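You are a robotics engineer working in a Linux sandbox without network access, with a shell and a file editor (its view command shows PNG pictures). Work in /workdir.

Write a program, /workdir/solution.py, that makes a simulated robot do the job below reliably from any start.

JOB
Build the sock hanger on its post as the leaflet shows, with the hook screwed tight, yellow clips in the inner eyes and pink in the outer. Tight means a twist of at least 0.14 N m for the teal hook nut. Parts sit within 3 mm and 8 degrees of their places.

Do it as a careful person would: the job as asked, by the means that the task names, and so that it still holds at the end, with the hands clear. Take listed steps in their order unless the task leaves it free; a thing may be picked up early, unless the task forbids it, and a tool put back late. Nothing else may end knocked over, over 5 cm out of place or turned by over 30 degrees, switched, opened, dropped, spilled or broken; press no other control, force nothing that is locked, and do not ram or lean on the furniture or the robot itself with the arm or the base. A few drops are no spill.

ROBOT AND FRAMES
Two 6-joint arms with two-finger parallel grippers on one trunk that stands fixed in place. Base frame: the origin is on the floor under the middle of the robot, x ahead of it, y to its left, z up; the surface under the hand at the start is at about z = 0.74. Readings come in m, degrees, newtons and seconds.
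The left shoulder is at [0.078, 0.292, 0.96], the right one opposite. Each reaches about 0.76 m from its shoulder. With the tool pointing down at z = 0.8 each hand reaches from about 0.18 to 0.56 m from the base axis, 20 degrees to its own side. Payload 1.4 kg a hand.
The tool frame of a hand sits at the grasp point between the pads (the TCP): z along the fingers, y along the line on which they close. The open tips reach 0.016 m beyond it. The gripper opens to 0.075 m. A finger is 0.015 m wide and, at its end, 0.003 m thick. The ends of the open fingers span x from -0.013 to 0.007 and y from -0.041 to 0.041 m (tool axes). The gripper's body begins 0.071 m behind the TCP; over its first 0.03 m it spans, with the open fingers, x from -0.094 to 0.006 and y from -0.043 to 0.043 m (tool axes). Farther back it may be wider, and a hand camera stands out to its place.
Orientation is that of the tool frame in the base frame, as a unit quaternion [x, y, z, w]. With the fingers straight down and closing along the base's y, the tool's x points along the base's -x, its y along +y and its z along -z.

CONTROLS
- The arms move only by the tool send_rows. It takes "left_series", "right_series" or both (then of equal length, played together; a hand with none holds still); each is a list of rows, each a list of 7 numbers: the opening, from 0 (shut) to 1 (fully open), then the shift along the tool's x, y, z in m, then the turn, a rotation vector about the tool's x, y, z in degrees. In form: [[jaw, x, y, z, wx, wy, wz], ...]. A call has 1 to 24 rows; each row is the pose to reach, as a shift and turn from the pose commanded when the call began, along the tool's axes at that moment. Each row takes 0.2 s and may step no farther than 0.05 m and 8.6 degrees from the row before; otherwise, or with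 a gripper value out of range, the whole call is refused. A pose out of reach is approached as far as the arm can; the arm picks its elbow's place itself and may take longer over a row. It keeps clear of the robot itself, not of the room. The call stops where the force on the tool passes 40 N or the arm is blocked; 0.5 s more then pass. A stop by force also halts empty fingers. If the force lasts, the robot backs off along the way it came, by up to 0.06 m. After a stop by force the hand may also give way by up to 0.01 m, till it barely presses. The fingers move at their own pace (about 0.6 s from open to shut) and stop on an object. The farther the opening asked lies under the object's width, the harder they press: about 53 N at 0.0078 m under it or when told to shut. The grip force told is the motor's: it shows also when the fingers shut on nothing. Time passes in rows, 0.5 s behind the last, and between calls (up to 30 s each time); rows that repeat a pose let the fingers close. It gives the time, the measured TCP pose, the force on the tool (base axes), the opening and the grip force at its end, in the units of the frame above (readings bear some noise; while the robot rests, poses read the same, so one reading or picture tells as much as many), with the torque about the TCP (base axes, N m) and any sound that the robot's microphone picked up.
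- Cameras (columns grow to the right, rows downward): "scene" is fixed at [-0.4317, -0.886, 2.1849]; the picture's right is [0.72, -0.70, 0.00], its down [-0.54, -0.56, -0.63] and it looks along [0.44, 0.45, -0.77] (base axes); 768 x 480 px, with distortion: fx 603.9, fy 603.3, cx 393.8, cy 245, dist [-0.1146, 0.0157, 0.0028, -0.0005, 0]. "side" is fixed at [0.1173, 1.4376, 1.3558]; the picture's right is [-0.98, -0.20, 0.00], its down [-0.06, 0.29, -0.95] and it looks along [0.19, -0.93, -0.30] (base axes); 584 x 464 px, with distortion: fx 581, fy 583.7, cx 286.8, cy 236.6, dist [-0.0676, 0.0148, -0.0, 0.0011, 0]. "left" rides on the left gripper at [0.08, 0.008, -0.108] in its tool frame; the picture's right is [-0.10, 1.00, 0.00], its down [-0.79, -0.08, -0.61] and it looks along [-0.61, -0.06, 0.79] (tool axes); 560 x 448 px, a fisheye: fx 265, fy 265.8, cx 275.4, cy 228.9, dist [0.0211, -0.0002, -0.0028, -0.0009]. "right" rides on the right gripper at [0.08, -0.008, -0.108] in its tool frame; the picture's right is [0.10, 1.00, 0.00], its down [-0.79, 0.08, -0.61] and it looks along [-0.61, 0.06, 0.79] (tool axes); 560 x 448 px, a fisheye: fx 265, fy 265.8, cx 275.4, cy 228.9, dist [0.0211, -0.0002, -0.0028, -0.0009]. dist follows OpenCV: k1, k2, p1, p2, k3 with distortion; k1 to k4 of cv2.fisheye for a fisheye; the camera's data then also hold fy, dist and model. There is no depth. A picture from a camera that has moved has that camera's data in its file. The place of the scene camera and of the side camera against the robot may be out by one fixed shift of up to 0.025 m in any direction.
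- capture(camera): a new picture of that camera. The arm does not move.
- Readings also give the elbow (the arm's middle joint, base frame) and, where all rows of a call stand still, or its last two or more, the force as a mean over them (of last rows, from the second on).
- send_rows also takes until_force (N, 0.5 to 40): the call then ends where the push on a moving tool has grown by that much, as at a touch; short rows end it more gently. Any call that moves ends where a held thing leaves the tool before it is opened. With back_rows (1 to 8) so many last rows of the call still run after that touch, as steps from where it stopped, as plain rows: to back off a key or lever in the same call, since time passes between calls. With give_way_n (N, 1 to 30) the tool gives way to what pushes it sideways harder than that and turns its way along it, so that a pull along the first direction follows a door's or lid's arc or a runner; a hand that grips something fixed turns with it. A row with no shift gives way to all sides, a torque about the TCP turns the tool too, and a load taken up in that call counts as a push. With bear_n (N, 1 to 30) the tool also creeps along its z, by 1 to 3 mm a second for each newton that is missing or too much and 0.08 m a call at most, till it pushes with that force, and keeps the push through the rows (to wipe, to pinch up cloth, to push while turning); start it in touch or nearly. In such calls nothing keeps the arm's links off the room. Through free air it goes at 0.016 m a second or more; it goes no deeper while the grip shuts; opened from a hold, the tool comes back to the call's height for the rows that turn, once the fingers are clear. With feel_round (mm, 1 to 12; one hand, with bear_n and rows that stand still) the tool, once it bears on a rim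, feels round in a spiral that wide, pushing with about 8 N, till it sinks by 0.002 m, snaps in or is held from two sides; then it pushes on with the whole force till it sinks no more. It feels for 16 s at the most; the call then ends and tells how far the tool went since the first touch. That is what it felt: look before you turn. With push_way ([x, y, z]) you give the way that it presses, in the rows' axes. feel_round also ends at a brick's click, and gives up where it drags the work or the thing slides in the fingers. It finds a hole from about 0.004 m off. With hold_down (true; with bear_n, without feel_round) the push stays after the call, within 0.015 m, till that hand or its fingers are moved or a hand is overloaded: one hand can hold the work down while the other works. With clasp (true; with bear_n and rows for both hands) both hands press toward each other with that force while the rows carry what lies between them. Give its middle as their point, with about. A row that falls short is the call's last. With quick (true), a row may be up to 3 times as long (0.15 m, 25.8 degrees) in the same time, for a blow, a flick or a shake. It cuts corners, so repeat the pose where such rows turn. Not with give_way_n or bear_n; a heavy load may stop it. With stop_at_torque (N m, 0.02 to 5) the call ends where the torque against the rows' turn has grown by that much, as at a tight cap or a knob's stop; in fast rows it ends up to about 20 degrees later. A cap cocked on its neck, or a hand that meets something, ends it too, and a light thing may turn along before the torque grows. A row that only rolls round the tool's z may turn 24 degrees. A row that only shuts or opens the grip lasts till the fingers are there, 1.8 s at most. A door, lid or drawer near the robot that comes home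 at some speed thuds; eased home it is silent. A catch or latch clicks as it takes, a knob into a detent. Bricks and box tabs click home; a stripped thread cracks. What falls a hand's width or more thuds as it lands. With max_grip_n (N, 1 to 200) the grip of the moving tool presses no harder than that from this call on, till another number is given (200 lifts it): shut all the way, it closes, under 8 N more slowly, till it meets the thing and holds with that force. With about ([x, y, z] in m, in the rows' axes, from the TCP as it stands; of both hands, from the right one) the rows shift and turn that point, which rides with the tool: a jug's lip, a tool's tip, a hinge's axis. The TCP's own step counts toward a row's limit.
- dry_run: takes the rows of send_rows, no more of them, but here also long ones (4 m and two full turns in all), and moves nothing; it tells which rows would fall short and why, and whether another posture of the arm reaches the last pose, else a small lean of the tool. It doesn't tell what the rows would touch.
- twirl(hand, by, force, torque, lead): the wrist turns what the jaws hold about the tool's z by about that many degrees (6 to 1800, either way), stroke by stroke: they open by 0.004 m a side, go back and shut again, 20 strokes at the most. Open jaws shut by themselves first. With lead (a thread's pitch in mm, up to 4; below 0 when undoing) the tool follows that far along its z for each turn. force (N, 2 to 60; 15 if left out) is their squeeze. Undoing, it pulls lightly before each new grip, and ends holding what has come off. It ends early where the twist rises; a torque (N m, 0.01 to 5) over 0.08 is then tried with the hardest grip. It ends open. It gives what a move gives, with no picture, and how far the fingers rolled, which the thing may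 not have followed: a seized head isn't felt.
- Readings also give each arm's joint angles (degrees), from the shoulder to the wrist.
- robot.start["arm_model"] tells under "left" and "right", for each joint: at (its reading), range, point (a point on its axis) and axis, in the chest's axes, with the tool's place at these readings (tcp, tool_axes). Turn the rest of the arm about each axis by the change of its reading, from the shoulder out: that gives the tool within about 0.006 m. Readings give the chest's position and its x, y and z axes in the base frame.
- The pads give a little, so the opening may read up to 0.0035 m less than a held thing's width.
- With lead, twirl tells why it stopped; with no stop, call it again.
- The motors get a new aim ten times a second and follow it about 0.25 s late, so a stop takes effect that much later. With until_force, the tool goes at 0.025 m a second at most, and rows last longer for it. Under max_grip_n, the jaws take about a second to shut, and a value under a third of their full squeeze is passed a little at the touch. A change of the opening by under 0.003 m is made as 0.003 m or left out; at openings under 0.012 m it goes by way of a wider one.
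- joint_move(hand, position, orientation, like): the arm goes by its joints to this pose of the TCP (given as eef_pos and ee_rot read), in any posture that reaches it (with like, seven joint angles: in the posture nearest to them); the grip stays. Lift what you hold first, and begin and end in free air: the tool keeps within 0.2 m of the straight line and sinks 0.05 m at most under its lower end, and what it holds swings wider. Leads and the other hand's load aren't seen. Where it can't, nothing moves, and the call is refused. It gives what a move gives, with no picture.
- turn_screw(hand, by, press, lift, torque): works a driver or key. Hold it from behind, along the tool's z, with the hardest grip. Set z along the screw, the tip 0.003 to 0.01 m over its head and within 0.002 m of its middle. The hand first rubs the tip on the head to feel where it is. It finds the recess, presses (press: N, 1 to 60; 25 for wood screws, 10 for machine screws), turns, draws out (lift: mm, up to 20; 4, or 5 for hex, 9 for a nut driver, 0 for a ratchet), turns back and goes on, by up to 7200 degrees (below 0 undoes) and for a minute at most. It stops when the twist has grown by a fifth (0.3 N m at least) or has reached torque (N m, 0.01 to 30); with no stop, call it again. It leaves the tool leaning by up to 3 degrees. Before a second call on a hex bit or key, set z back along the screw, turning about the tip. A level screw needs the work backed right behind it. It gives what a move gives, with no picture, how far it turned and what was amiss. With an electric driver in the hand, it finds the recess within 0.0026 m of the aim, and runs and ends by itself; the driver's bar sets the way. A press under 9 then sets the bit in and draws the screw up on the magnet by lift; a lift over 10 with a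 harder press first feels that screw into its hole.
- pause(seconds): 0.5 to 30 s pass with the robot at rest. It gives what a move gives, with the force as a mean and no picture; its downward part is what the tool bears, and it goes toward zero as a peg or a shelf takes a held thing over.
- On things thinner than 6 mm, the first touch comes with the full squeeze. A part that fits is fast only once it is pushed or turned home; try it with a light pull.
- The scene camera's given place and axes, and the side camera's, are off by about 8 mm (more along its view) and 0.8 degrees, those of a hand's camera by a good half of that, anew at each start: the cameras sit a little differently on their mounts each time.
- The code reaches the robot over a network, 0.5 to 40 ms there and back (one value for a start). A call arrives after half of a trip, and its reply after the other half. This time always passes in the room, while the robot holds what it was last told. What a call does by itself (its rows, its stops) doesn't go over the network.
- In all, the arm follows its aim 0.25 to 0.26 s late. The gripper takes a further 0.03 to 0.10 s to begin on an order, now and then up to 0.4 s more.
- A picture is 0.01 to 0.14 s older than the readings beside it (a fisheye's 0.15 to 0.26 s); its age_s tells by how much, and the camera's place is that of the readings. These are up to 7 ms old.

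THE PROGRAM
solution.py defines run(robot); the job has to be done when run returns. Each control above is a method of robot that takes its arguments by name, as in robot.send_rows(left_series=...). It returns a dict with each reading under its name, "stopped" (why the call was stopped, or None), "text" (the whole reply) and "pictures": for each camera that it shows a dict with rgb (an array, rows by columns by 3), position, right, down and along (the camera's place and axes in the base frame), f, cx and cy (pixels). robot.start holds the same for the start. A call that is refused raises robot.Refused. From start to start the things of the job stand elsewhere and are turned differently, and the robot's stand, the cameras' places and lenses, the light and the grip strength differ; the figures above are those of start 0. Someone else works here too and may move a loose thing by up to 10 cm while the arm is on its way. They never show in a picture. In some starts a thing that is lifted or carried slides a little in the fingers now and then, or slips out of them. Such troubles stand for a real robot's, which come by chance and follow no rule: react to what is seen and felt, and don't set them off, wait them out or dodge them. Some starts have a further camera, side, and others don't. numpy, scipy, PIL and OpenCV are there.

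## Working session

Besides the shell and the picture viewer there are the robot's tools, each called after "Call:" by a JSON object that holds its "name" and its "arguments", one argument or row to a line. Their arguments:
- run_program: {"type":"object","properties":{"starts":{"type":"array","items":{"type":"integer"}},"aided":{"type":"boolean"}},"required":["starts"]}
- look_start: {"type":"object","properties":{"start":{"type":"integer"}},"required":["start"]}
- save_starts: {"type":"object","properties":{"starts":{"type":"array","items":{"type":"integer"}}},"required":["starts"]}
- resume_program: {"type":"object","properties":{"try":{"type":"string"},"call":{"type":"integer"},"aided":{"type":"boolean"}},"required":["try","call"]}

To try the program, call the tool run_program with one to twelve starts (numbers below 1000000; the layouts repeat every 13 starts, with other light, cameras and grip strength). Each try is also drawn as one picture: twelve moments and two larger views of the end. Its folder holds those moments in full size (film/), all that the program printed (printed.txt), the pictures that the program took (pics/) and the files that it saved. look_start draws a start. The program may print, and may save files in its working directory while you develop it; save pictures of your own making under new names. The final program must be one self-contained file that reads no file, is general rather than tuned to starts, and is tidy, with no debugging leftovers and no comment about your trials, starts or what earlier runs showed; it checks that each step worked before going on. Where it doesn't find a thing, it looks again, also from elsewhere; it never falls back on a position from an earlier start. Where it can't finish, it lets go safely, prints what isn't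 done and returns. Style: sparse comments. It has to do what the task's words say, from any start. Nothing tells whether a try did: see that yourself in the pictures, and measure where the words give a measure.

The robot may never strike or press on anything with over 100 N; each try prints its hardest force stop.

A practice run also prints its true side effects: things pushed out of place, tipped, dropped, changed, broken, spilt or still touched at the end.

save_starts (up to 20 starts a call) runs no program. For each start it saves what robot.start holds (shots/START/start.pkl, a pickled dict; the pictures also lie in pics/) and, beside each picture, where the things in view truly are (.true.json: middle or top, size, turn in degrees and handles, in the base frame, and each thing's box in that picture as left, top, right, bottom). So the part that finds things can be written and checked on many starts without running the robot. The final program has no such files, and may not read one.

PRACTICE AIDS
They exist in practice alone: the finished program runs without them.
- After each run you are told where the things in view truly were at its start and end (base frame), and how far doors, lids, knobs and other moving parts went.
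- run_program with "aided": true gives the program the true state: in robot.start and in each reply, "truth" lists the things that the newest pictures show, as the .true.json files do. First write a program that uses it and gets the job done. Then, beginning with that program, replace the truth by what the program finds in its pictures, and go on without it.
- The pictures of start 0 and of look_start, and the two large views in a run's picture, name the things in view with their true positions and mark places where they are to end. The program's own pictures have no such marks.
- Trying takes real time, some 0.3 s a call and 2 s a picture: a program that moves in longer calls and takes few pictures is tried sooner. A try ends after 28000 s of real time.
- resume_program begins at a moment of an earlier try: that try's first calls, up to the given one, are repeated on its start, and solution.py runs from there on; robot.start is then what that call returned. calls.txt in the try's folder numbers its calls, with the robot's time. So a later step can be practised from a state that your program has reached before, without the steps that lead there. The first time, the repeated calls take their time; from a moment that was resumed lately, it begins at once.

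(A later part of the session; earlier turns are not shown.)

Call:
{"name": "run_program", "arguments": {
  "starts": [1,2,3,4]
}}

```text
start 1: the program ran to its end; ended at 27 s after 24 calls; force stops 0; side effects: none; picture: runs/010_start1/film.png
truly, at the start (base frame, m): teal hanger arm middle [0.45, 0.11, 0.764], turned 0.0 degrees; yellow sock clip middle [0.414, -0.428, 0.794], turned 141.0 degrees; pink sock clip middle [0.43, -0.519, 0.794], turned -90.0 degrees; teal hanger arm middle [0.45, 0.053, 0.764], turned 0.0 degrees; yellow sock clip middle [0.43, -0.573, 0.794], turned -90.0 degrees; pink sock clip middle [0.43, -0.627, 0.794], turned -90.0 degrees; teal hanger arm middle [0.45, -0.004, 0.764], turned 0.0 degrees; yellow sock clip middle [0.54, -0.519, 0.794], turned -90.0 degrees; pink sock clip middle [0.54, -0.465, 0.794], turned -90.0 degrees; teal hanger arm middle [0.45, -0.061, 0.764], turned 0.0 degrees; yellow sock clip middle [0.566, -0.63, 0.757], turned -117.0 degrees; pink sock clip middle [0.54, -0.573, 0.794], turned -90.0 degrees; white clamp disc middle [0.59, -0.025, 0.761], turned -90.0 degrees; teal hook nut middle [0.388, 0.184, 0.753], turned -152.0 degrees; hanger hub middle [0.525, -0.26, 0.82], turned -90.0 degrees; brown work board middle [0.505, -0.26, 0.778], turned -90.0 degrees
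truly, at the end (base frame, m): teal hanger arm middle [0.45, 0.11, 0.764], turned 0.0 degrees; yellow sock clip middle [0.414, -0.428, 0.794], turned 141.0 degrees; pink sock clip middle [0.43, -0.519, 0.794], turned -90.0 degrees; teal hanger arm middle [0.45, 0.053, 0.764], turned 0.0 degrees; yellow sock clip middle [0.43, -0.573, 0.794], turned -90.0 degrees; pink sock clip middle [0.43, -0.627, 0.794], turned -90.0 degrees; teal hanger arm middle [0.45, -0.004, 0.764], turned 0.0 degrees; yellow sock clip middle [0.54, -0.519, 0.794], turned -90.0 degrees; pink sock clip middle [0.54, -0.465, 0.794], turned -90.0 degrees; teal hanger arm middle [0.45, -0.061, 0.764], turned 0.0 degrees; yellow sock clip middle [0.566, -0.63, 0.757], turned -117.0 degrees; pink sock clip middle [0.54, -0.573, 0.794], turned -90.0 degrees; white clamp disc middle [0.59, -0.025, 0.761], turned -90.0 degrees; teal hook nut middle [0.388, 0.184, 0.753], turned -152.0 degrees; hanger hub middle [0.525, -0.26, 0.82], turned -90.0 degrees; brown work board middle [0.505, -0.26, 0.778], turned -90.0 degrees
mount 0.9777227722772277
r 0.74 601 [-38.57  58.56   6.47  -2.07  -3.13  -2.68]
r 0.84 331 [ 1.53  3.52 -3.24  0.46 -0.03  0.28]
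skip (-40, -400, 930, 50, 10)
r 0.81 435 [ 2.18  0.14 -0.91  0.22  0.18 -0.42]
skip (20, -290, 930, 0, 10)
r 0.79 505 [-0.79  0.99 -0.48  0.06  0.06  0.11]
mount 0.9851851851851852
l 0.77 518 [-40.49  57.65   6.57  -1.69  -0.6    2.11]
skip (-70, 220, 900, 40, 10)
l 0.78 340 [-0.41 -2.02 -0.17  0.    0.21  0.15]
skip (20, 330, 920, 0, 5)

start 2: the program ran to its end; ended at 30 s after 26 calls; force stops 0; side effects: none; picture: runs/010_start2/film.png
truly, at the start (base frame, m): teal hanger arm middle [0.45, 0.16, 0.764], turned 0.0 degrees; yellow sock clip middle [0.438, -0.308, 0.757], turned 117.0 degrees; pink sock clip middle [0.43, -0.469, 0.794], turned -90.0 degrees; teal hanger arm middle [0.45, 0.103, 0.764], turned 0.0 degrees; yellow sock clip middle [0.407, -0.511, 0.757], turned 28.0 degrees; pink sock clip middle [0.43, -0.577, 0.794], turned -90.0 degrees; teal hanger arm middle [0.45, 0.046, 0.764], turned 0.0 degrees; yellow sock clip middle [0.54, -0.469, 0.794], turned -90.0 degrees; pink sock clip middle [0.584, -0.417, 0.757], turned -55.0 degrees; teal hanger arm middle [0.45, -0.011, 0.764], turned 0.0 degrees; yellow sock clip middle [0.514, -0.576, 0.757], turned 134.0 degrees; pink sock clip middle [0.54, -0.523, 0.794], turned -90.0 degrees; white clamp disc middle [0.59, 0.025, 0.761], turned -90.0 degrees; teal hook nut middle [0.628, 0.137, 0.762], turned -60.0 degrees; hanger hub middle [0.525, -0.21, 0.82], turned -90.0 degrees; brown work board middle [0.505, -0.21, 0.778], turned -90.0 degrees
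truly, at the end (base frame, m): teal hanger arm middle [0.45, 0.16, 0.764], turned 0.0 degrees; yellow sock clip middle [0.438, -0.308, 0.757], turned 117.0 degrees; pink sock clip middle [0.43, -0.469, 0.794], turned -90.0 degrees; teal hanger arm middle [0.45, 0.103, 0.764], turned 0.0 degrees; yellow sock clip middle [0.407, -0.511, 0.757], turned 28.0 degrees; pink sock clip middle [0.43, -0.577, 0.794], turned -90.0 degrees; teal hanger arm middle [0.45, 0.046, 0.764], turned 0.0 degrees; yellow sock clip middle [0.54, -0.469, 0.794], turned -90.0 degrees; pink sock clip middle [0.584, -0.417, 0.757], turned -55.0 degrees; teal hanger arm middle [0.45, -0.011, 0.764], turned 0.0 degrees; yellow sock clip middle [0.514, -0.576, 0.757], turned 134.0 degrees; pink sock clip middle [0.54, -0.523, 0.794], turned -90.0 degrees; white clamp disc middle [0.59, 0.025, 0.761], turned -90.0 degrees; teal hook nut middle [0.628, 0.137, 0.762], turned -60.0 degrees; hanger hub middle [0.525, -0.21, 0.82], turned -90.0 degrees; brown work board middle [0.505, -0.21, 0.778], turned -90.0 degrees
truly, parts that move: teal gift box left lid wing turns from 90 (shut) to 0 (open) degrees: 0 at the start, 0 to 0 on the way, 0 at the end
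mount 0.9880382775119617
r 0.81 625 [-37.83   8.52   6.1   -2.16  -1.72   3.04]
r 0.88 306 [-3.   -4.32 -2.78  0.07  0.37  0.27]
skip (-40, -400, 930, 50, 10)
r 0.92 508 [ 1.21  1.91 -1.28  0.49  0.08 -0.62]
skip (20, -290, 930, 0, 10)
r 0.84 544 [ 0.22  2.1   1.52  0.02 -0.28  0.14]
mount 0.9780487804878049
l 0.86 583 [-40.28   6.72   6.32  -1.05  -1.08   0.29]
l 0.80 319 [-1.99  2.37 -2.74  0.24  0.43 -0.24]
l 0.80 374 [ 2.08 -2.15  1.28 -0.17 -0.02  0.15]
skip (20, 330, 920, 0, 5)

start 3: the program ran to its end; ended at 32 s after 28 calls; force stops 0; side effects: none; picture: runs/010_start3/film.png
truly, at the start (base frame, m): teal hanger arm middle [0.45, 0.21, 0.764], turned 0.0 degrees; yellow sock clip middle [0.451, -0.363, 0.757], turned 149.0 degrees; pink sock clip middle [0.43, -0.419, 0.794], turned -90.0 degrees; teal hanger arm middle [0.45, 0.153, 0.764], turned 0.0 degrees; yellow sock clip middle [0.43, -0.473, 0.794], turned -90.0 degrees; pink sock clip middle [0.455, -0.523, 0.757], turned 167.0 degrees; teal hanger arm middle [0.45, 0.096, 0.764], turned 0.0 degrees; yellow sock clip middle [0.54, -0.419, 0.794], turned -90.0 degrees; pink sock clip middle [0.564, -0.342, 0.757], turned -15.0 degrees; teal hanger arm middle [0.45, 0.039, 0.764], turned 0.0 degrees; yellow sock clip middle [0.54, -0.527, 0.794], turned -90.0 degrees; pink sock clip middle [0.54, -0.473, 0.794], turned -90.0 degrees; white clamp disc middle [0.59, 0.075, 0.761], turned -90.0 degrees; teal hook nut middle [0.628, 0.169, 0.759], turned -55.0 degrees; hanger hub middle [0.525, -0.16, 0.82], turned -90.0 degrees; brown work board middle [0.505, -0.16, 0.778], turned -90.0 degrees
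truly, at the end (base frame, m): teal hanger arm middle [0.45, 0.21, 0.764], turned 0.0 degrees; yellow sock clip middle [0.451, -0.363, 0.757], turned 149.0 degrees; pink sock clip middle [0.43, -0.419, 0.794], turned -90.0 degrees; teal hanger arm middle [0.45, 0.153, 0.764], turned 0.0 degrees; yellow sock clip middle [0.43, -0.473, 0.794], turned -90.0 degrees; pink sock clip middle [0.455, -0.523, 0.757], turned 167.0 degrees; teal hanger arm middle [0.45, 0.096, 0.764], turned 0.0 degrees; yellow sock clip middle [0.54, -0.419, 0.794], turned -90.0 degrees; pink sock clip middle [0.564, -0.342, 0.757], turned -15.0 degrees; teal hanger arm middle [0.45, 0.039, 0.764], turned 0.0 degrees; yellow sock clip middle [0.54, -0.527, 0.794], turned -90.0 degrees; pink sock clip middle [0.54, -0.473, 0.794], turned -90.0 degrees; white clamp disc middle [0.59, 0.075, 0.761], turned -90.0 degrees; teal hook nut middle [0.628, 0.169, 0.759], turned -55.0 degrees; hanger hub middle [0.525, -0.16, 0.82], turned -90.0 degrees
mount 0.9821882951653944
r 0.29 108 [222.81  36.93  11.56   0.74  -5.47   2.41]
r 0.21 76 [ -1.79 -46.4  -18.34   3.84   8.65   2.47]
skip (-40, -400, 930, 50, 10)
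r 0.42 255 [-31.38 -21.29   3.37  -0.6    2.54   2.64]
r 0.10 44 [ 12.22 -65.26 -13.6    0.42   3.68   7.31]
r 0.15 102 [-30.08  23.35  -4.9   -0.58   1.11   0.11]
mount 0.9902676399026764
l 0.73 525 [-39.41 -36.1    3.75  -0.41   1.27   3.05]
l 0.66 267 [ 0.25 -1.13  0.06 -0.04 -0.06 -0.  ]
l 0.74 320 [ 3.55 -1.98  1.69 -0.21  0.02  0.08]
skip (20, 330, 920, 0, 5)

start 4: the program ran to its end; ended at 39 s after 33 calls; force stops 0; side effects: none; picture: runs/010_start4/film.png
truly, at the start (base frame, m): teal hanger arm middle [0.35, 0.21, 0.764], turned 0.0 degrees; yellow sock clip middle [0.33, -0.365, 0.794], turned -90.0 degrees; pink sock clip middle [0.359, -0.417, 0.757], turned 88.0 degrees; teal hanger arm middle [0.35, 0.153, 0.764], turned 0.0 degrees; yellow sock clip middle [0.33, -0.473, 0.794], turned -90.0 degrees; pink sock clip middle [0.33, -0.527, 0.794], turned -90.0 degrees; teal hanger arm middle [0.35, 0.096, 0.764], turned 0.0 degrees; yellow sock clip middle [0.457, -0.423, 0.792], turned -101.0 degrees; pink sock clip middle [0.47, -0.357, 0.757], turned -59.0 degrees; teal hanger arm middle [0.35, 0.039, 0.764], turned 0.0 degrees; yellow sock clip middle [0.44, -0.527, 0.794], turned -90.0 degrees; pink sock clip middle [0.476, -0.473, 0.757], turned 162.0 degrees; white clamp disc middle [0.49, 0.075, 0.761], turned -90.0 degrees; teal hook nut middle [0.567, 0.117, 0.755], turned 102.0 degrees; hanger hub middle [0.425, -0.16, 0.82], turned -90.0 degrees; brown work board middle [0.405, -0.16, 0.778], turned -90.0 degrees
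truly, at the end (base frame, m): teal hanger arm middle [0.35, 0.21, 0.764], turned 0.0 degrees; yellow sock clip middle [0.33, -0.365, 0.794], turned -90.0 degrees; pink sock clip middle [0.359, -0.417, 0.757], turned 88.0 degrees; teal hanger arm middle [0.35, 0.153, 0.764], turned 0.0 degrees; yellow sock clip middle [0.33, -0.473, 0.794], turned -90.0 degrees; pink sock clip middle [0.33, -0.527, 0.794], turned -90.0 degrees; teal hanger arm middle [0.35, 0.096, 0.764], turned 0.0 degrees; yellow sock clip middle [0.457, -0.423, 0.792], turned -101.0 degrees; pink sock clip middle [0.47, -0.357, 0.757], turned -59.0 degrees; teal hanger arm middle [0.35, 0.039, 0.764], turned 0.0 degrees; yellow sock clip middle [0.44, -0.527, 0.794], turned -90.0 degrees; pink sock clip middle [0.476, -0.473, 0.757], turned 162.0 degrees; white clamp disc middle [0.49, 0.075, 0.761], turned -90.0 degrees; teal hook nut middle [0.567, 0.117, 0.755], turned 102.0 degrees; hanger hub middle [0.425, -0.16, 0.82], turned -90.0 degrees; brown work board middle [0.405, -0.16, 0.778], turned -90.0 degrees
mount 1.0
r 0.85 601 [ 62.07 -43.97   8.44  -2.72  -5.42   2.73]
r 0.93 340 [-1.21  0.19 -1.18 -0.01  0.24  0.28]
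r 0.95 398 [-1.31  2.18 -3.85  0.56  0.06  0.21]
r 0.88 485 [ 0.5  -0.26  0.71 -0.02 -0.09 -0.09]
r 0.87 371 [-0.13  0.09  0.58 -0.08 -0.21  0.03]
r 0.86 534 [ 0.2   0.09 -0.02  0.3   0.1   0.1 ]
mount 0.9974683544303797
l 0.86 599 [ 61.32 -44.75   5.94   0.77  -3.67  -0.8 ]
l 0.79 297 [ 0.21  0.77  0.21  0.34  0.1  -0.16]
l 0.84 365 [ 1.42 -0.74  0.43 -0.4   0.05  0.36]
l 0.79 333 [-1.45  0.01 -0.44 -0.19  0.07 -0.24]
```

```bash
cd /workdir; ls; wc -l src/*.py
```

```text
ba.py
cal.pkl
dims.json
dims.py
finger.json
finger2.json
mock.py
mont.py
mounts.pkl
pics
poses4.pkl
runs
shots
solution.py
src
start0
t1.py
t10.py
t11.py
t12.py
t2.py
t3.py
t4.py
t5.py
t5h.py
t6.py
t7.py
t8.py
t9.py
v
  166 src/a_geom.py
  162 src/b_solids.py
  101 src/c_models.py
  242 src/d_view.py
  155 src/e_arm.py
  151 src/f_world.py
  977 total
```

```bash
cd /workdir; cat src/a_geom.py src/b_solids.py src/c_models.py
```

```text
import itertools
import math

import cv2
import numpy as np
from scipy.linalg import block_diag
from scipy.spatial import ConvexHull
from scipy.spatial.transform import Rotation

MM = 0.001
DEG = math.pi / 180
EX, EY, EZ = np.eye(3)
HANDS = ("left", "right")


# ---------------------------------------------------------------- frames

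def unit(v):
    return v / np.maximum(np.linalg.norm(v, axis=-1, keepdims=True), 1e-12)


def rot(vector):
    return Rotation.from_rotvec(vector).as_matrix()


def rotvec(matrix):
    return Rotation.from_matrix(matrix).as_rotvec()


def frame(position=(0, 0, 0), rotation=np.eye(3)):
    position, rotation = np.asarray(position, float), np.asarray(rotation, float)
    T = np.zeros(np.broadcast_shapes(position.shape[:-1], rotation.shape[:-2]) + (4, 4))
    T[..., :3, :3], T[..., :3, 3], T[..., 3, 3] = rotation, position, 1
    return T


def skew(v):
    return np.array([[0, -v[2], v[1]], [v[2], 0, -v[0]], [-v[1], v[0], 0]])


def spin(axis, angle):
    angle, K = np.asarray(angle, float)[..., None, None], skew(axis)
    return frame(rotation=np.eye(3) + np.sin(angle) * K + (1 - np.cos(angle)) * (K @ K))


def inv(T):
    back = np.swapaxes(T[..., :3, :3], -1, -2)
    return frame(-(back @ T[..., :3, 3:])[..., 0], back)


def apply(T, points):
    """Points moved by one pose, or by each of many."""
    shift = T[..., :3, 3]
    return np.asarray(points) @ np.swapaxes(T[..., :3, :3], -1, -2) + (shift if T.ndim == 2 else shift[..., None, :])


def nudged(T, step):
    """T shifted and turned about its own origin, along the outer axes."""
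    return frame(T[..., :3, 3] + step[..., :3], rot(step[..., 3:]) @ T[..., :3, :3])


def gap(T, start):
    """The step for which nudged(start, step) is T."""
    return np.r_[T[:3, 3] - start[:3, 3], rotvec(T[:3, :3] @ start[:3, :3].T)]


def shifted(T, shift):
    return frame(T[..., :3, 3] + shift, T[..., :3, :3])


def lever(offset):
    """Turns a step about one point into the same step about a point that far from it."""
    return np.block([[np.eye(3), -skew(offset)], [np.zeros((3, 3)), np.eye(3)]])


def spread(shift, turn):
    """Covariance of a pose from its deviations in mm and degrees."""
    return np.diag(np.r_[np.ones(3) * shift * MM, np.ones(3) * turn * DEG] ** 2)


def along(axis, side=None):
    z = unit(np.asarray(axis, float))
    if side is None:
        side = EX if abs(z[0]) < 0.9 else EY
    x = unit(side - z * (side @ z))
    return np.column_stack([x, np.cross(z, x), z])


def tool_pose(position, heading=0.0, pitch=0.0, roll=0.0):
    """Fingers down, camera behind; pitch swings the fingers toward the heading."""
    turn = spin(EZ, heading) @ spin(EY, math.pi - np.asarray(pitch)) @ spin(EX, roll)
    return frame(position, turn[..., :3, :3])


def wrap(angle):
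    return (angle + math.pi) % (2 * math.pi) - math.pi


# ---------------------------------------------------------------- kinematics

SHOULDER = {"left": np.array([0.06, 0.3, 0.96]), "right": np.array([0.06, -0.3, 0.96])}
AXES = np.array([EZ, EY, EY, EY, EX, EZ])
LINKS = np.array([[0.02, 0, 0], [0, 0, 0.264], [-0.06, 0, 0.245], [0, 0, 0.074], [0, 0, 0],
                  [0.044, 0, 0.1663]])
LIMITS = np.radians([[-110, 110], [-60, 115], [30, 170], [-86, 86], [-80, 80], [-116, 116]])


def chain(hand, q):
    """Frames at the six joints and at the TCP."""
    q = np.asarray(q)
    frames = [frame(SHOULDER[hand] + np.zeros(q.shape[:-1] + (3,)))]
    for i in range(6):
        frames.append(frames[-1] @ spin(AXES[i], q[..., i]) @ frame(LINKS[i]))
    return frames


def forward(hand, q):
    return chain(hand, q)[-1]


def jacobian(hand, q):
    frames = chain(hand, q)
    axes = np.array([F[:3, :3] @ axis for F, axis in zip(frames, AXES)])
    levers = frames[-1][:3, 3] - np.array([F[:3, 3] for F in frames[:6]])
    return np.hstack([np.cross(axes, levers), axes]).T


def inverse(hand, T):
    """Joint angles for TCP poses; out of reach, the elbow comes out straight."""
    R = T[..., :3, :3]
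    wrist = T[..., :3, 3] - R @ LINKS[5] - SHOULDER[hand]
    swing = np.arctan2(wrist[..., 1], wrist[..., 0])
    R = spin(EZ, -swing)[..., :3, :3] @ R
    pitch = np.arctan2(R[..., 0, 2], R[..., 2, 2]) % (2 * math.pi)
    out = np.hypot(wrist[..., 0], wrist[..., 1]) - LINKS[0, 0] - LINKS[3, 2] * np.sin(pitch)
    up = wrist[..., 2] - LINKS[3, 2] * np.cos(pitch)
    upper, fore = np.linalg.norm(LINKS[1:3], axis=1)
    bend = np.arccos(np.clip((out ** 2 + up ** 2 - upper ** 2 - fore ** 2) / (2 * upper * fore), -1, 1))
    lift = np.arctan2(out, up) - np.arctan2(fore * np.sin(bend), upper + fore * np.cos(bend))
    elbow = bend + math.atan2(-LINKS[2, 0], LINKS[2, 2])
    return np.stack([swing, lift, elbow, pitch - lift - elbow, -np.arcsin(np.clip(R[..., 1, 2], -1, 1)),
                     np.arctan2(R[..., 1, 0], R[..., 1, 1])], axis=-1)


def slack(q):
    """Angle left to the nearest joint limit."""
    return np.minimum(q - LIMITS[:, 0], LIMITS[:, 1] - q).min(axis=-1)


def weight_torques(hand, q):
    frames = chain(hand, q)
    origins = [F[:3, 3] for F in frames]
    masses = [(1, 1.3, (origins[1] + origins[2]) / 2), (2, 1.0, (origins[2] + origins[3]) / 2),
              (3, 0.45, origins[4]), (5, 0.9, apply(frames[6], [-0.044, 0, -0.1]))]
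    moments = [sum(mass * (centre - origins[j]) for link, mass, centre in masses if link >= j) for j in range(6)]
    return np.array([frames[j][:3, :3] @ AXES[j] @ skew(9.81 * EZ) @ moments[j] for j in range(6)])


def read_joints(reply, hand):
    """Joint angles, sharpened by the finer reading of the TCP."""
    q = np.radians(np.delete(reply[hand + "_joint angles"], 2)) - [0, 0, 0, 0, math.pi / 2, 0]
    if hand == "left":
        q *= [-1, 1, 1, 1, -1, -1]
    J = jacobian(hand, q)[:3]
    miss = reply[hand + "_eef_pos"] - forward(hand, q)[:3, 3]
    return q + J.T @ np.linalg.solve(J @ J.T + 0.1 ** 2 * np.eye(3), miss)
from a_geom import *


# ---------------------------------------------------------------- solids

ROOM, GREY, WOOD, WHITE, TEAL, YELLOW, PINK, BLACK, STEEL = range(9)
PLANES = 10


class Solid:
    """A convex hull or a tube, with samples of its edges: point, tangent and both faces' normals."""

    def __init__(self, colour, edges, centre, radius, planes=None, tube=None, place=np.eye(4)):
        self.colour, self.edges, self.centre, self.radius = colour, edges, centre, radius
        self.planes = np.zeros((PLANES, 4)) if planes is None else planes
        self.tube = np.zeros(3) if tube is None else tube
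        self.place, self.back = place, inv(place)

    def distance(self, points):
        if not self.tube[0]:
            return (points @ self.planes[:, :3].T + self.planes[:, 3]).max(1)
        local = apply(self.back, points)
        radius = np.hypot(local[:, 0], local[:, 1])
        out = np.maximum(radius - self.tube[0], self.tube[1] - radius if self.tube[1] else -1)
        up = abs(local[:, 2]) - self.tube[2]
        return np.where((out > 0) & (up > 0), np.hypot(out, up), np.maximum(out, up))


def fractions(count):
    return (np.arange(count) + 0.5) / count


def hull(colour, corners, step=4 * MM):
    corners = np.asarray(corners, float)
    shell = ConvexHull(corners)
    edges = []
    for i, j in zip(*np.nonzero(shell.neighbors > np.arange(len(shell.neighbors))[:, None])):
        first, second = shell.equations[i, :3], shell.equations[shell.neighbors[i, j], :3]
        if first @ second < 0.99999:
            a, b = corners[np.delete(shell.simplices[i], j)]
            for f in fractions(max(1, round(np.linalg.norm(b - a) / step))):
                edges.append([a + f * (b - a), unit(b - a), first, second])
    planes = np.unique(shell.equations.round(7) + 0.0, axis=0)
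    planes = planes[np.minimum(np.arange(PLANES), len(planes) - 1)]
    centre = (corners.min(0) + corners.max(0)) / 2
    return Solid(colour, np.array(edges), centre, np.linalg.norm(corners - centre, axis=1).max(), planes=planes)


def box(colour, xs, ys, zs, place=np.eye(4), step=4 * MM):
    return hull(colour, apply(place, np.array(list(itertools.product(xs, ys, zs))) * MM), step)


def tube(colour, start, end, radius, bore=0.0, rims=True):
    start, end, radius, bore = np.array(start) * MM, np.array(end) * MM, radius * MM, bore * MM
    half = np.linalg.norm(end - start) / 2
    place = frame((start + end) / 2, along(end - start))

    def spoke(angle):
        return np.array([math.cos(angle), math.sin(angle), 0])

    edges = []
    for r, out in ((radius, 1), (bore, -1)) if rims else ():
        for angle in 2 * math.pi * fractions(max(12, round(r * 2500))) if r else ():
            for z in (-1, 1):
                edges.append([r * spoke(angle) + z * half * EZ, spoke(angle + math.pi / 2), z * EZ, out * spoke(angle)])
    for angle in 2 * math.pi * fractions(36):
        for f in fractions(max(1, round(half / (1.5 * MM)))):
            edges.append([radius * spoke(angle) + (2 * f - 1) * half * EZ, EZ,
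                          spoke(angle - 5 * DEG), spoke(angle + 5 * DEG)])
    edges = np.array(edges) @ place[:3, :3].T
    edges[:, 0] += place[:3, 3]
    return Solid(colour, edges, place[:3, 3], math.hypot(radius, half), tube=np.array([radius, bore, half]), place=place)


def upright(colour, x, y, low, high, radius, bore=0.0):
    return tube(colour, (x, y, low), (x, y, high), radius, bore)


def within(points, low, high):
    found = np.nonzero((points[:, 1] > low[1]) & (points[:, 1] < high[1]))[0]
    rest = points[found]
    return found[(rest[:, 0] > low[0]) & (rest[:, 0] < high[0]) & (rest[:, 2] > low[2]) & (rest[:, 2] < high[2])]


def thinned(points, count):
    """So many of the points, spread as evenly as they can be."""
    chosen, room = [0], np.full(len(points), np.inf)
    while len(chosen) < count:
        room = np.minimum(room, np.linalg.norm(points - points[chosen[-1]], axis=1))
        chosen.append(room.argmax())
    return points[chosen]


class Shape:
    """Solids that make up one rigid thing."""

    def __init__(self, solids):
        self.solids = solids
        self.edges = np.concatenate([s.edges for s in solids])
        self.edge_colour = np.concatenate([np.full(len(s.edges), s.colour) for s in solids])
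        for name in ("colour", "centre", "radius", "planes", "tube", "place"):
            setattr(self, name, np.array([getattr(s, name) for s in solids]))
        self.bounds = np.array([[s.edges[:, 0].min(0), s.edges[:, 0].max(0)] for s in solids])
        self.low, self.high = self.bounds[:, 0].min(0), self.bounds[:, 1].max(0)

    def distance(self, points, far=15 * MM):
        """Signed distance of points from the shape, up to a limit."""
        result = np.full(len(points), far)
        near = within(points, self.low - far, self.high + far)
        for solid, (low, high) in zip(self.solids, self.bounds) if len(near) else ():
            close = near[within(points[near], low - far, high + far)]
            result[close] = np.minimum(result[close], solid.distance(points[close]))
        return result


class Scene:
    """Shapes at their poses, for casting rays."""

    def __init__(self, items):
        self.items = items
        self.owner = np.concatenate([np.full(len(shape.colour), i) for i, (shape, _) in enumerate(items)])
        self.centre = np.concatenate([apply(T, shape.centre) for shape, T in items])
        self.local = inv(np.concatenate([T @ shape.place for shape, T in items]))
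        for name in ("colour", "radius", "planes", "tube"):
            setattr(self, name, np.concatenate([getattr(shape, name) for shape, _ in items]))

    def cast(self, eye, rays):
        """For each ray: the distance, colour and item of the first hit."""
        offset = self.centre - eye
        reach = rays @ offset.T
        near = ((offset ** 2).sum(1) - reach ** 2 < self.radius ** 2) & (reach > -self.radius)
        ray, solid = np.nonzero(near)
        origin = (self.local[:, :3, :3] @ eye + self.local[:, :3, 3])[solid]
        way = np.einsum("nij,nj->ni", self.local[solid, :3, :3], rays[ray])
        is_tube = self.tube[solid, 0] > 0
        distance = np.empty(len(ray))
        distance[is_tube] = hit_tubes(origin[is_tube], way[is_tube], self.tube[solid[is_tube]])
        distance[~is_tube] = hit_hulls(origin[~is_tube], way[~is_tube], self.planes[solid[~is_tube]])
        depth, colour, owner = np.full(len(rays), np.inf), np.full(len(rays), ROOM), np.full(len(rays), -1)
        np.minimum.at(depth, ray, distance)
        first = np.isfinite(distance) & (distance == depth[ray])
        colour[ray[first]], owner[ray[first]] = self.colour[solid[first]], self.owner[solid[first]]
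        return depth, colour, owner


def hit_hulls(origin, way, planes):
    height = np.einsum("nkj,nj->nk", planes[..., :3], origin) + planes[..., 3]
    slope = np.einsum("nkj,nj->nk", planes[..., :3], way) + 1e-12
    t = -height / slope
    enter, leave = np.where(slope < 0, t, -np.inf).max(1), np.where(slope > 0, t, np.inf).min(1)
    return np.where((enter < leave) & (enter > 0), enter, np.inf)


def hit_tubes(origin, way, size):
    a = (way[:, :2] ** 2).sum(1) + 1e-12
    middle = -(origin[:, :2] * way[:, :2]).sum(1) / a
    miss = (origin[:, :2] ** 2).sum(1) - a * middle ** 2
    outer, inner = np.sqrt(np.maximum(size[:, :2].T ** 2 - miss, 0) / a)
    ends = (np.array([[-1], [1]]) * size[:, 2] - origin[:, 2]) / (way[:, 2] + 1e-12)
    enter, leave = np.maximum(middle - outer, ends.min(0)), np.minimum(middle + outer, ends.max(0))
    enter = np.where(abs(enter - middle) < inner, middle + inner, enter)
    return np.where((enter < leave) & (enter > 0), enter, np.inf)
from b_solids import *


# ---------------------------------------------------------------- the kit, in mm from the floor under the hub

TABLE_TOP, MAT_TOP, DECK = 740, 749, 817
SLOTS = np.radians([45, -45, 135, -135])
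RACKS, RACK_HOLES = (-95, 15), (-205, -259, -313, -367)
PEG, INNER_EYE, OUTER_EYE = 20.5, 54.5, 114.5
ARM_THICK, DISC_THICK = 10, 8


def board_shape():
    solids = [box(WOOD, (-170, 130), (-410, 410), (TABLE_TOP, MAT_TOP - 0.4), step=9 * MM),
              box(GREY, (-165, 125), (-405, 405), (MAT_TOP - 0.5, MAT_TOP), step=9 * MM),
              box(WOOD, (-20, 20), (-20, 20), (MAT_TOP, 811)),
              upright(WOOD, 65, 335, MAT_TOP, 760, 3.5), upright(WOOD, 65, 235, MAT_TOP, 765, 3.5)]
    solids += [box(WOOD, (99, 111), (-5, 5), (MAT_TOP, DECK), spin(EZ, angle)) for angle in SLOTS]
    solids += [box(WOOD, (x - 4, x + 4), (175, 395), (MAT_TOP, 759), step=6 * MM) for x in (-118, -28)]
    for x in RACKS:
        solids.append(box(WOOD, (x - 14, x + 14), (-397, -175), (DECK - 8, DECK), step=6 * MM))
        solids += [box(WOOD, (x - 14, x + 14), (y, y + 10), (MAT_TOP, DECK - 8)) for y in (-397, -185)]
    return Shape(solids)


def hub_shape():
    solids = [upright(WHITE, 0, 0, 811, DECK, 29), upright(STEEL, 0, 0, DECK, 847, 4)]
    solids += [upright(WHITE, PEG * math.cos(angle), PEG * math.sin(angle), DECK, 824, 2.7) for angle in SLOTS]
    wall = [(7.6, 7.6)] + [(29 * math.cos(a), 29 * math.sin(a)) for a in np.linspace(15.2, 74.8, 7) * DEG]
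    wall = np.array([(x, y, z) for x, y in wall for z in (DECK, 826)]) * MM
    return Shape(solids + [hull(WHITE, apply(spin(EZ, angle), wall)) for angle in SLOTS])


def arm_shape():
    """The origin lies under the root hole, x runs to the eyes."""
    wide, high = (-7, 7), (0, ARM_THICK)
    return Shape([box(TEAL, (-7.5, -3.3), wide, high), upright(TEAL, 0, 0, *high, 5, 3.3),
                  box(TEAL, (-3.3, 3.3), (3.3, 7), high), box(TEAL, (-3.3, 3.3), (-7, -3.3), high),
                  box(TEAL, (3.3, INNER_EYE - 8.6), wide, high), upright(TEAL, INNER_EYE, 0, *high, 13, 8.6),
                  box(TEAL, (INNER_EYE + 8.6, OUTER_EYE - 8.6), wide, high), upright(TEAL, OUTER_EYE, 0, *high, 13, 8.6)])


def clip_shape(colour):
    """The origin lies under the head."""
    peg = [(x * wide, y * 4.3, z) for wide, z in ((6.2, -10), (4, -60)) for x in (-1, 1) for y in (-1, 1)]
    return Shape([upright(colour, 0, 0, 0, 13.5, 10.8), upright(colour, 0, 0, -10, 0, 8.2), hull(colour, np.array(peg) * MM)])


def nut_shape(body=13.7, high=19, cap=12.5, top=22, neck=31, middle=56.5, ring=21.3, wire=3.3, first=215, last=-20):
    """The origin lies under the bore, the hook opens toward x."""
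    bend = [(ring * math.cos(a), 0, middle + ring * math.sin(a)) for a in np.linspace(first, last, 13) * DEG]
    path = [(0, 0, top), (0, 0, neck)] + bend
    return Shape([upright(TEAL, 0, 0, 0, high, body), upright(TEAL, 0, 0, high, top, cap)]
                 + [tube(TEAL, a, b, wire, rims=b is path[-1]) for a, b in zip(path, path[1:])])


# Cross-sections of a finger: z, x of its front edge, y of its pad at that edge and at the back, y of its outer face.
FINGER = np.array([(16, -3.9, 0.3, 0.25, 2.8), (8, -9.4, -0.1, 0.25, 4.25), (-2, -18.7, 0.2, 0.4, 5.95),
                   (-11, -26.3, 0.7, 0.9, 7.4), (-23, -40.4, 2.1, 1.6, 12.15), (-34, -67, 1.3, 2.3, 16.7),
                   (-44, -90, 0.3, 2.9, 20.8), (-56, -90, 3, 3.6, 25.35)])


def finger_shape(side):
    cuts = [[(front, side * pad, z), (front, side * (pad + 2), z), (7.15 - z / 110, side * heel, z),
             (7.15 - z / 110, side * outer, z)] for z, front, pad, heel, outer in FINGER]
    return Shape([hull(BLACK, np.array(a + b) * MM, 2 * MM) for a, b in zip(cuts, cuts[1:])])


BOARD, HUB = board_shape(), hub_shape()
TABLE = Shape([box(WOOD, (-225, 420), (-515, 515), (700, TABLE_TOP), step=20 * MM)])
FIXED = [(BOARD, np.eye(4)), (HUB, np.eye(4)), (TABLE, np.eye(4))]
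FINGERS = {side: finger_shape(side) for side in (1, -1)}
PALM = Shape([box(BLACK, (-94, 11), (-70, 70), (-200, -53), step=20 * MM)])


def gripper_items(tool, width):
    return [(shape, tool @ frame(side * width / 2 * EY)) for side, shape in FINGERS.items()] + [(PALM, tool)]


def resting(height, tilt=0, axis=EX):
    return frame(height * MM * EZ) @ spin(axis, tilt * DEG)


class Kind:
    """A sort of loose part: its shape, the ways it can lie, and points inside it and on it."""

    def __init__(self, name, count, shape, rests):
        self.name, self.count, self.shape, self.rests = name, count, shape, np.array(rests)
        self.colour = shape.colour[0]
        cloud = np.random.default_rng(0).uniform(shape.low, shape.high, (20000, 3))
        depth = -shape.distance(cloud)
        self.core, self.centre = thinned(cloud[depth > 1.2 * MM], 60), cloud[depth > 0].mean(0)
        edges = shape.edges[:, 0]
        self.skin = thinned(edges[shape.distance(edges) > -0.3 * MM], 220)


CLIP_RESTS = [resting(10.8, 83), resting(10.8, -83), resting(DECK - MAT_TOP)]
ARM = Kind("hanger arm", 4, arm_shape(), [resting(0), resting(10, 180), resting(13, 90), resting(13, -90)])
DISC = Kind("clamp disc", 1, Shape([upright(WHITE, 0, 0, 0, DISC_THICK, 28.5, 5)]), [resting(0)])
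NUT = Kind("hook nut", 1, nut_shape(), [resting(15.5, 100), resting(15.5, -100), resting(0)])
CLIPS = [Kind(f"{name} clip", 4, clip_shape(colour), CLIP_RESTS) for name, colour in (("yellow", YELLOW), ("pink", PINK))]
```

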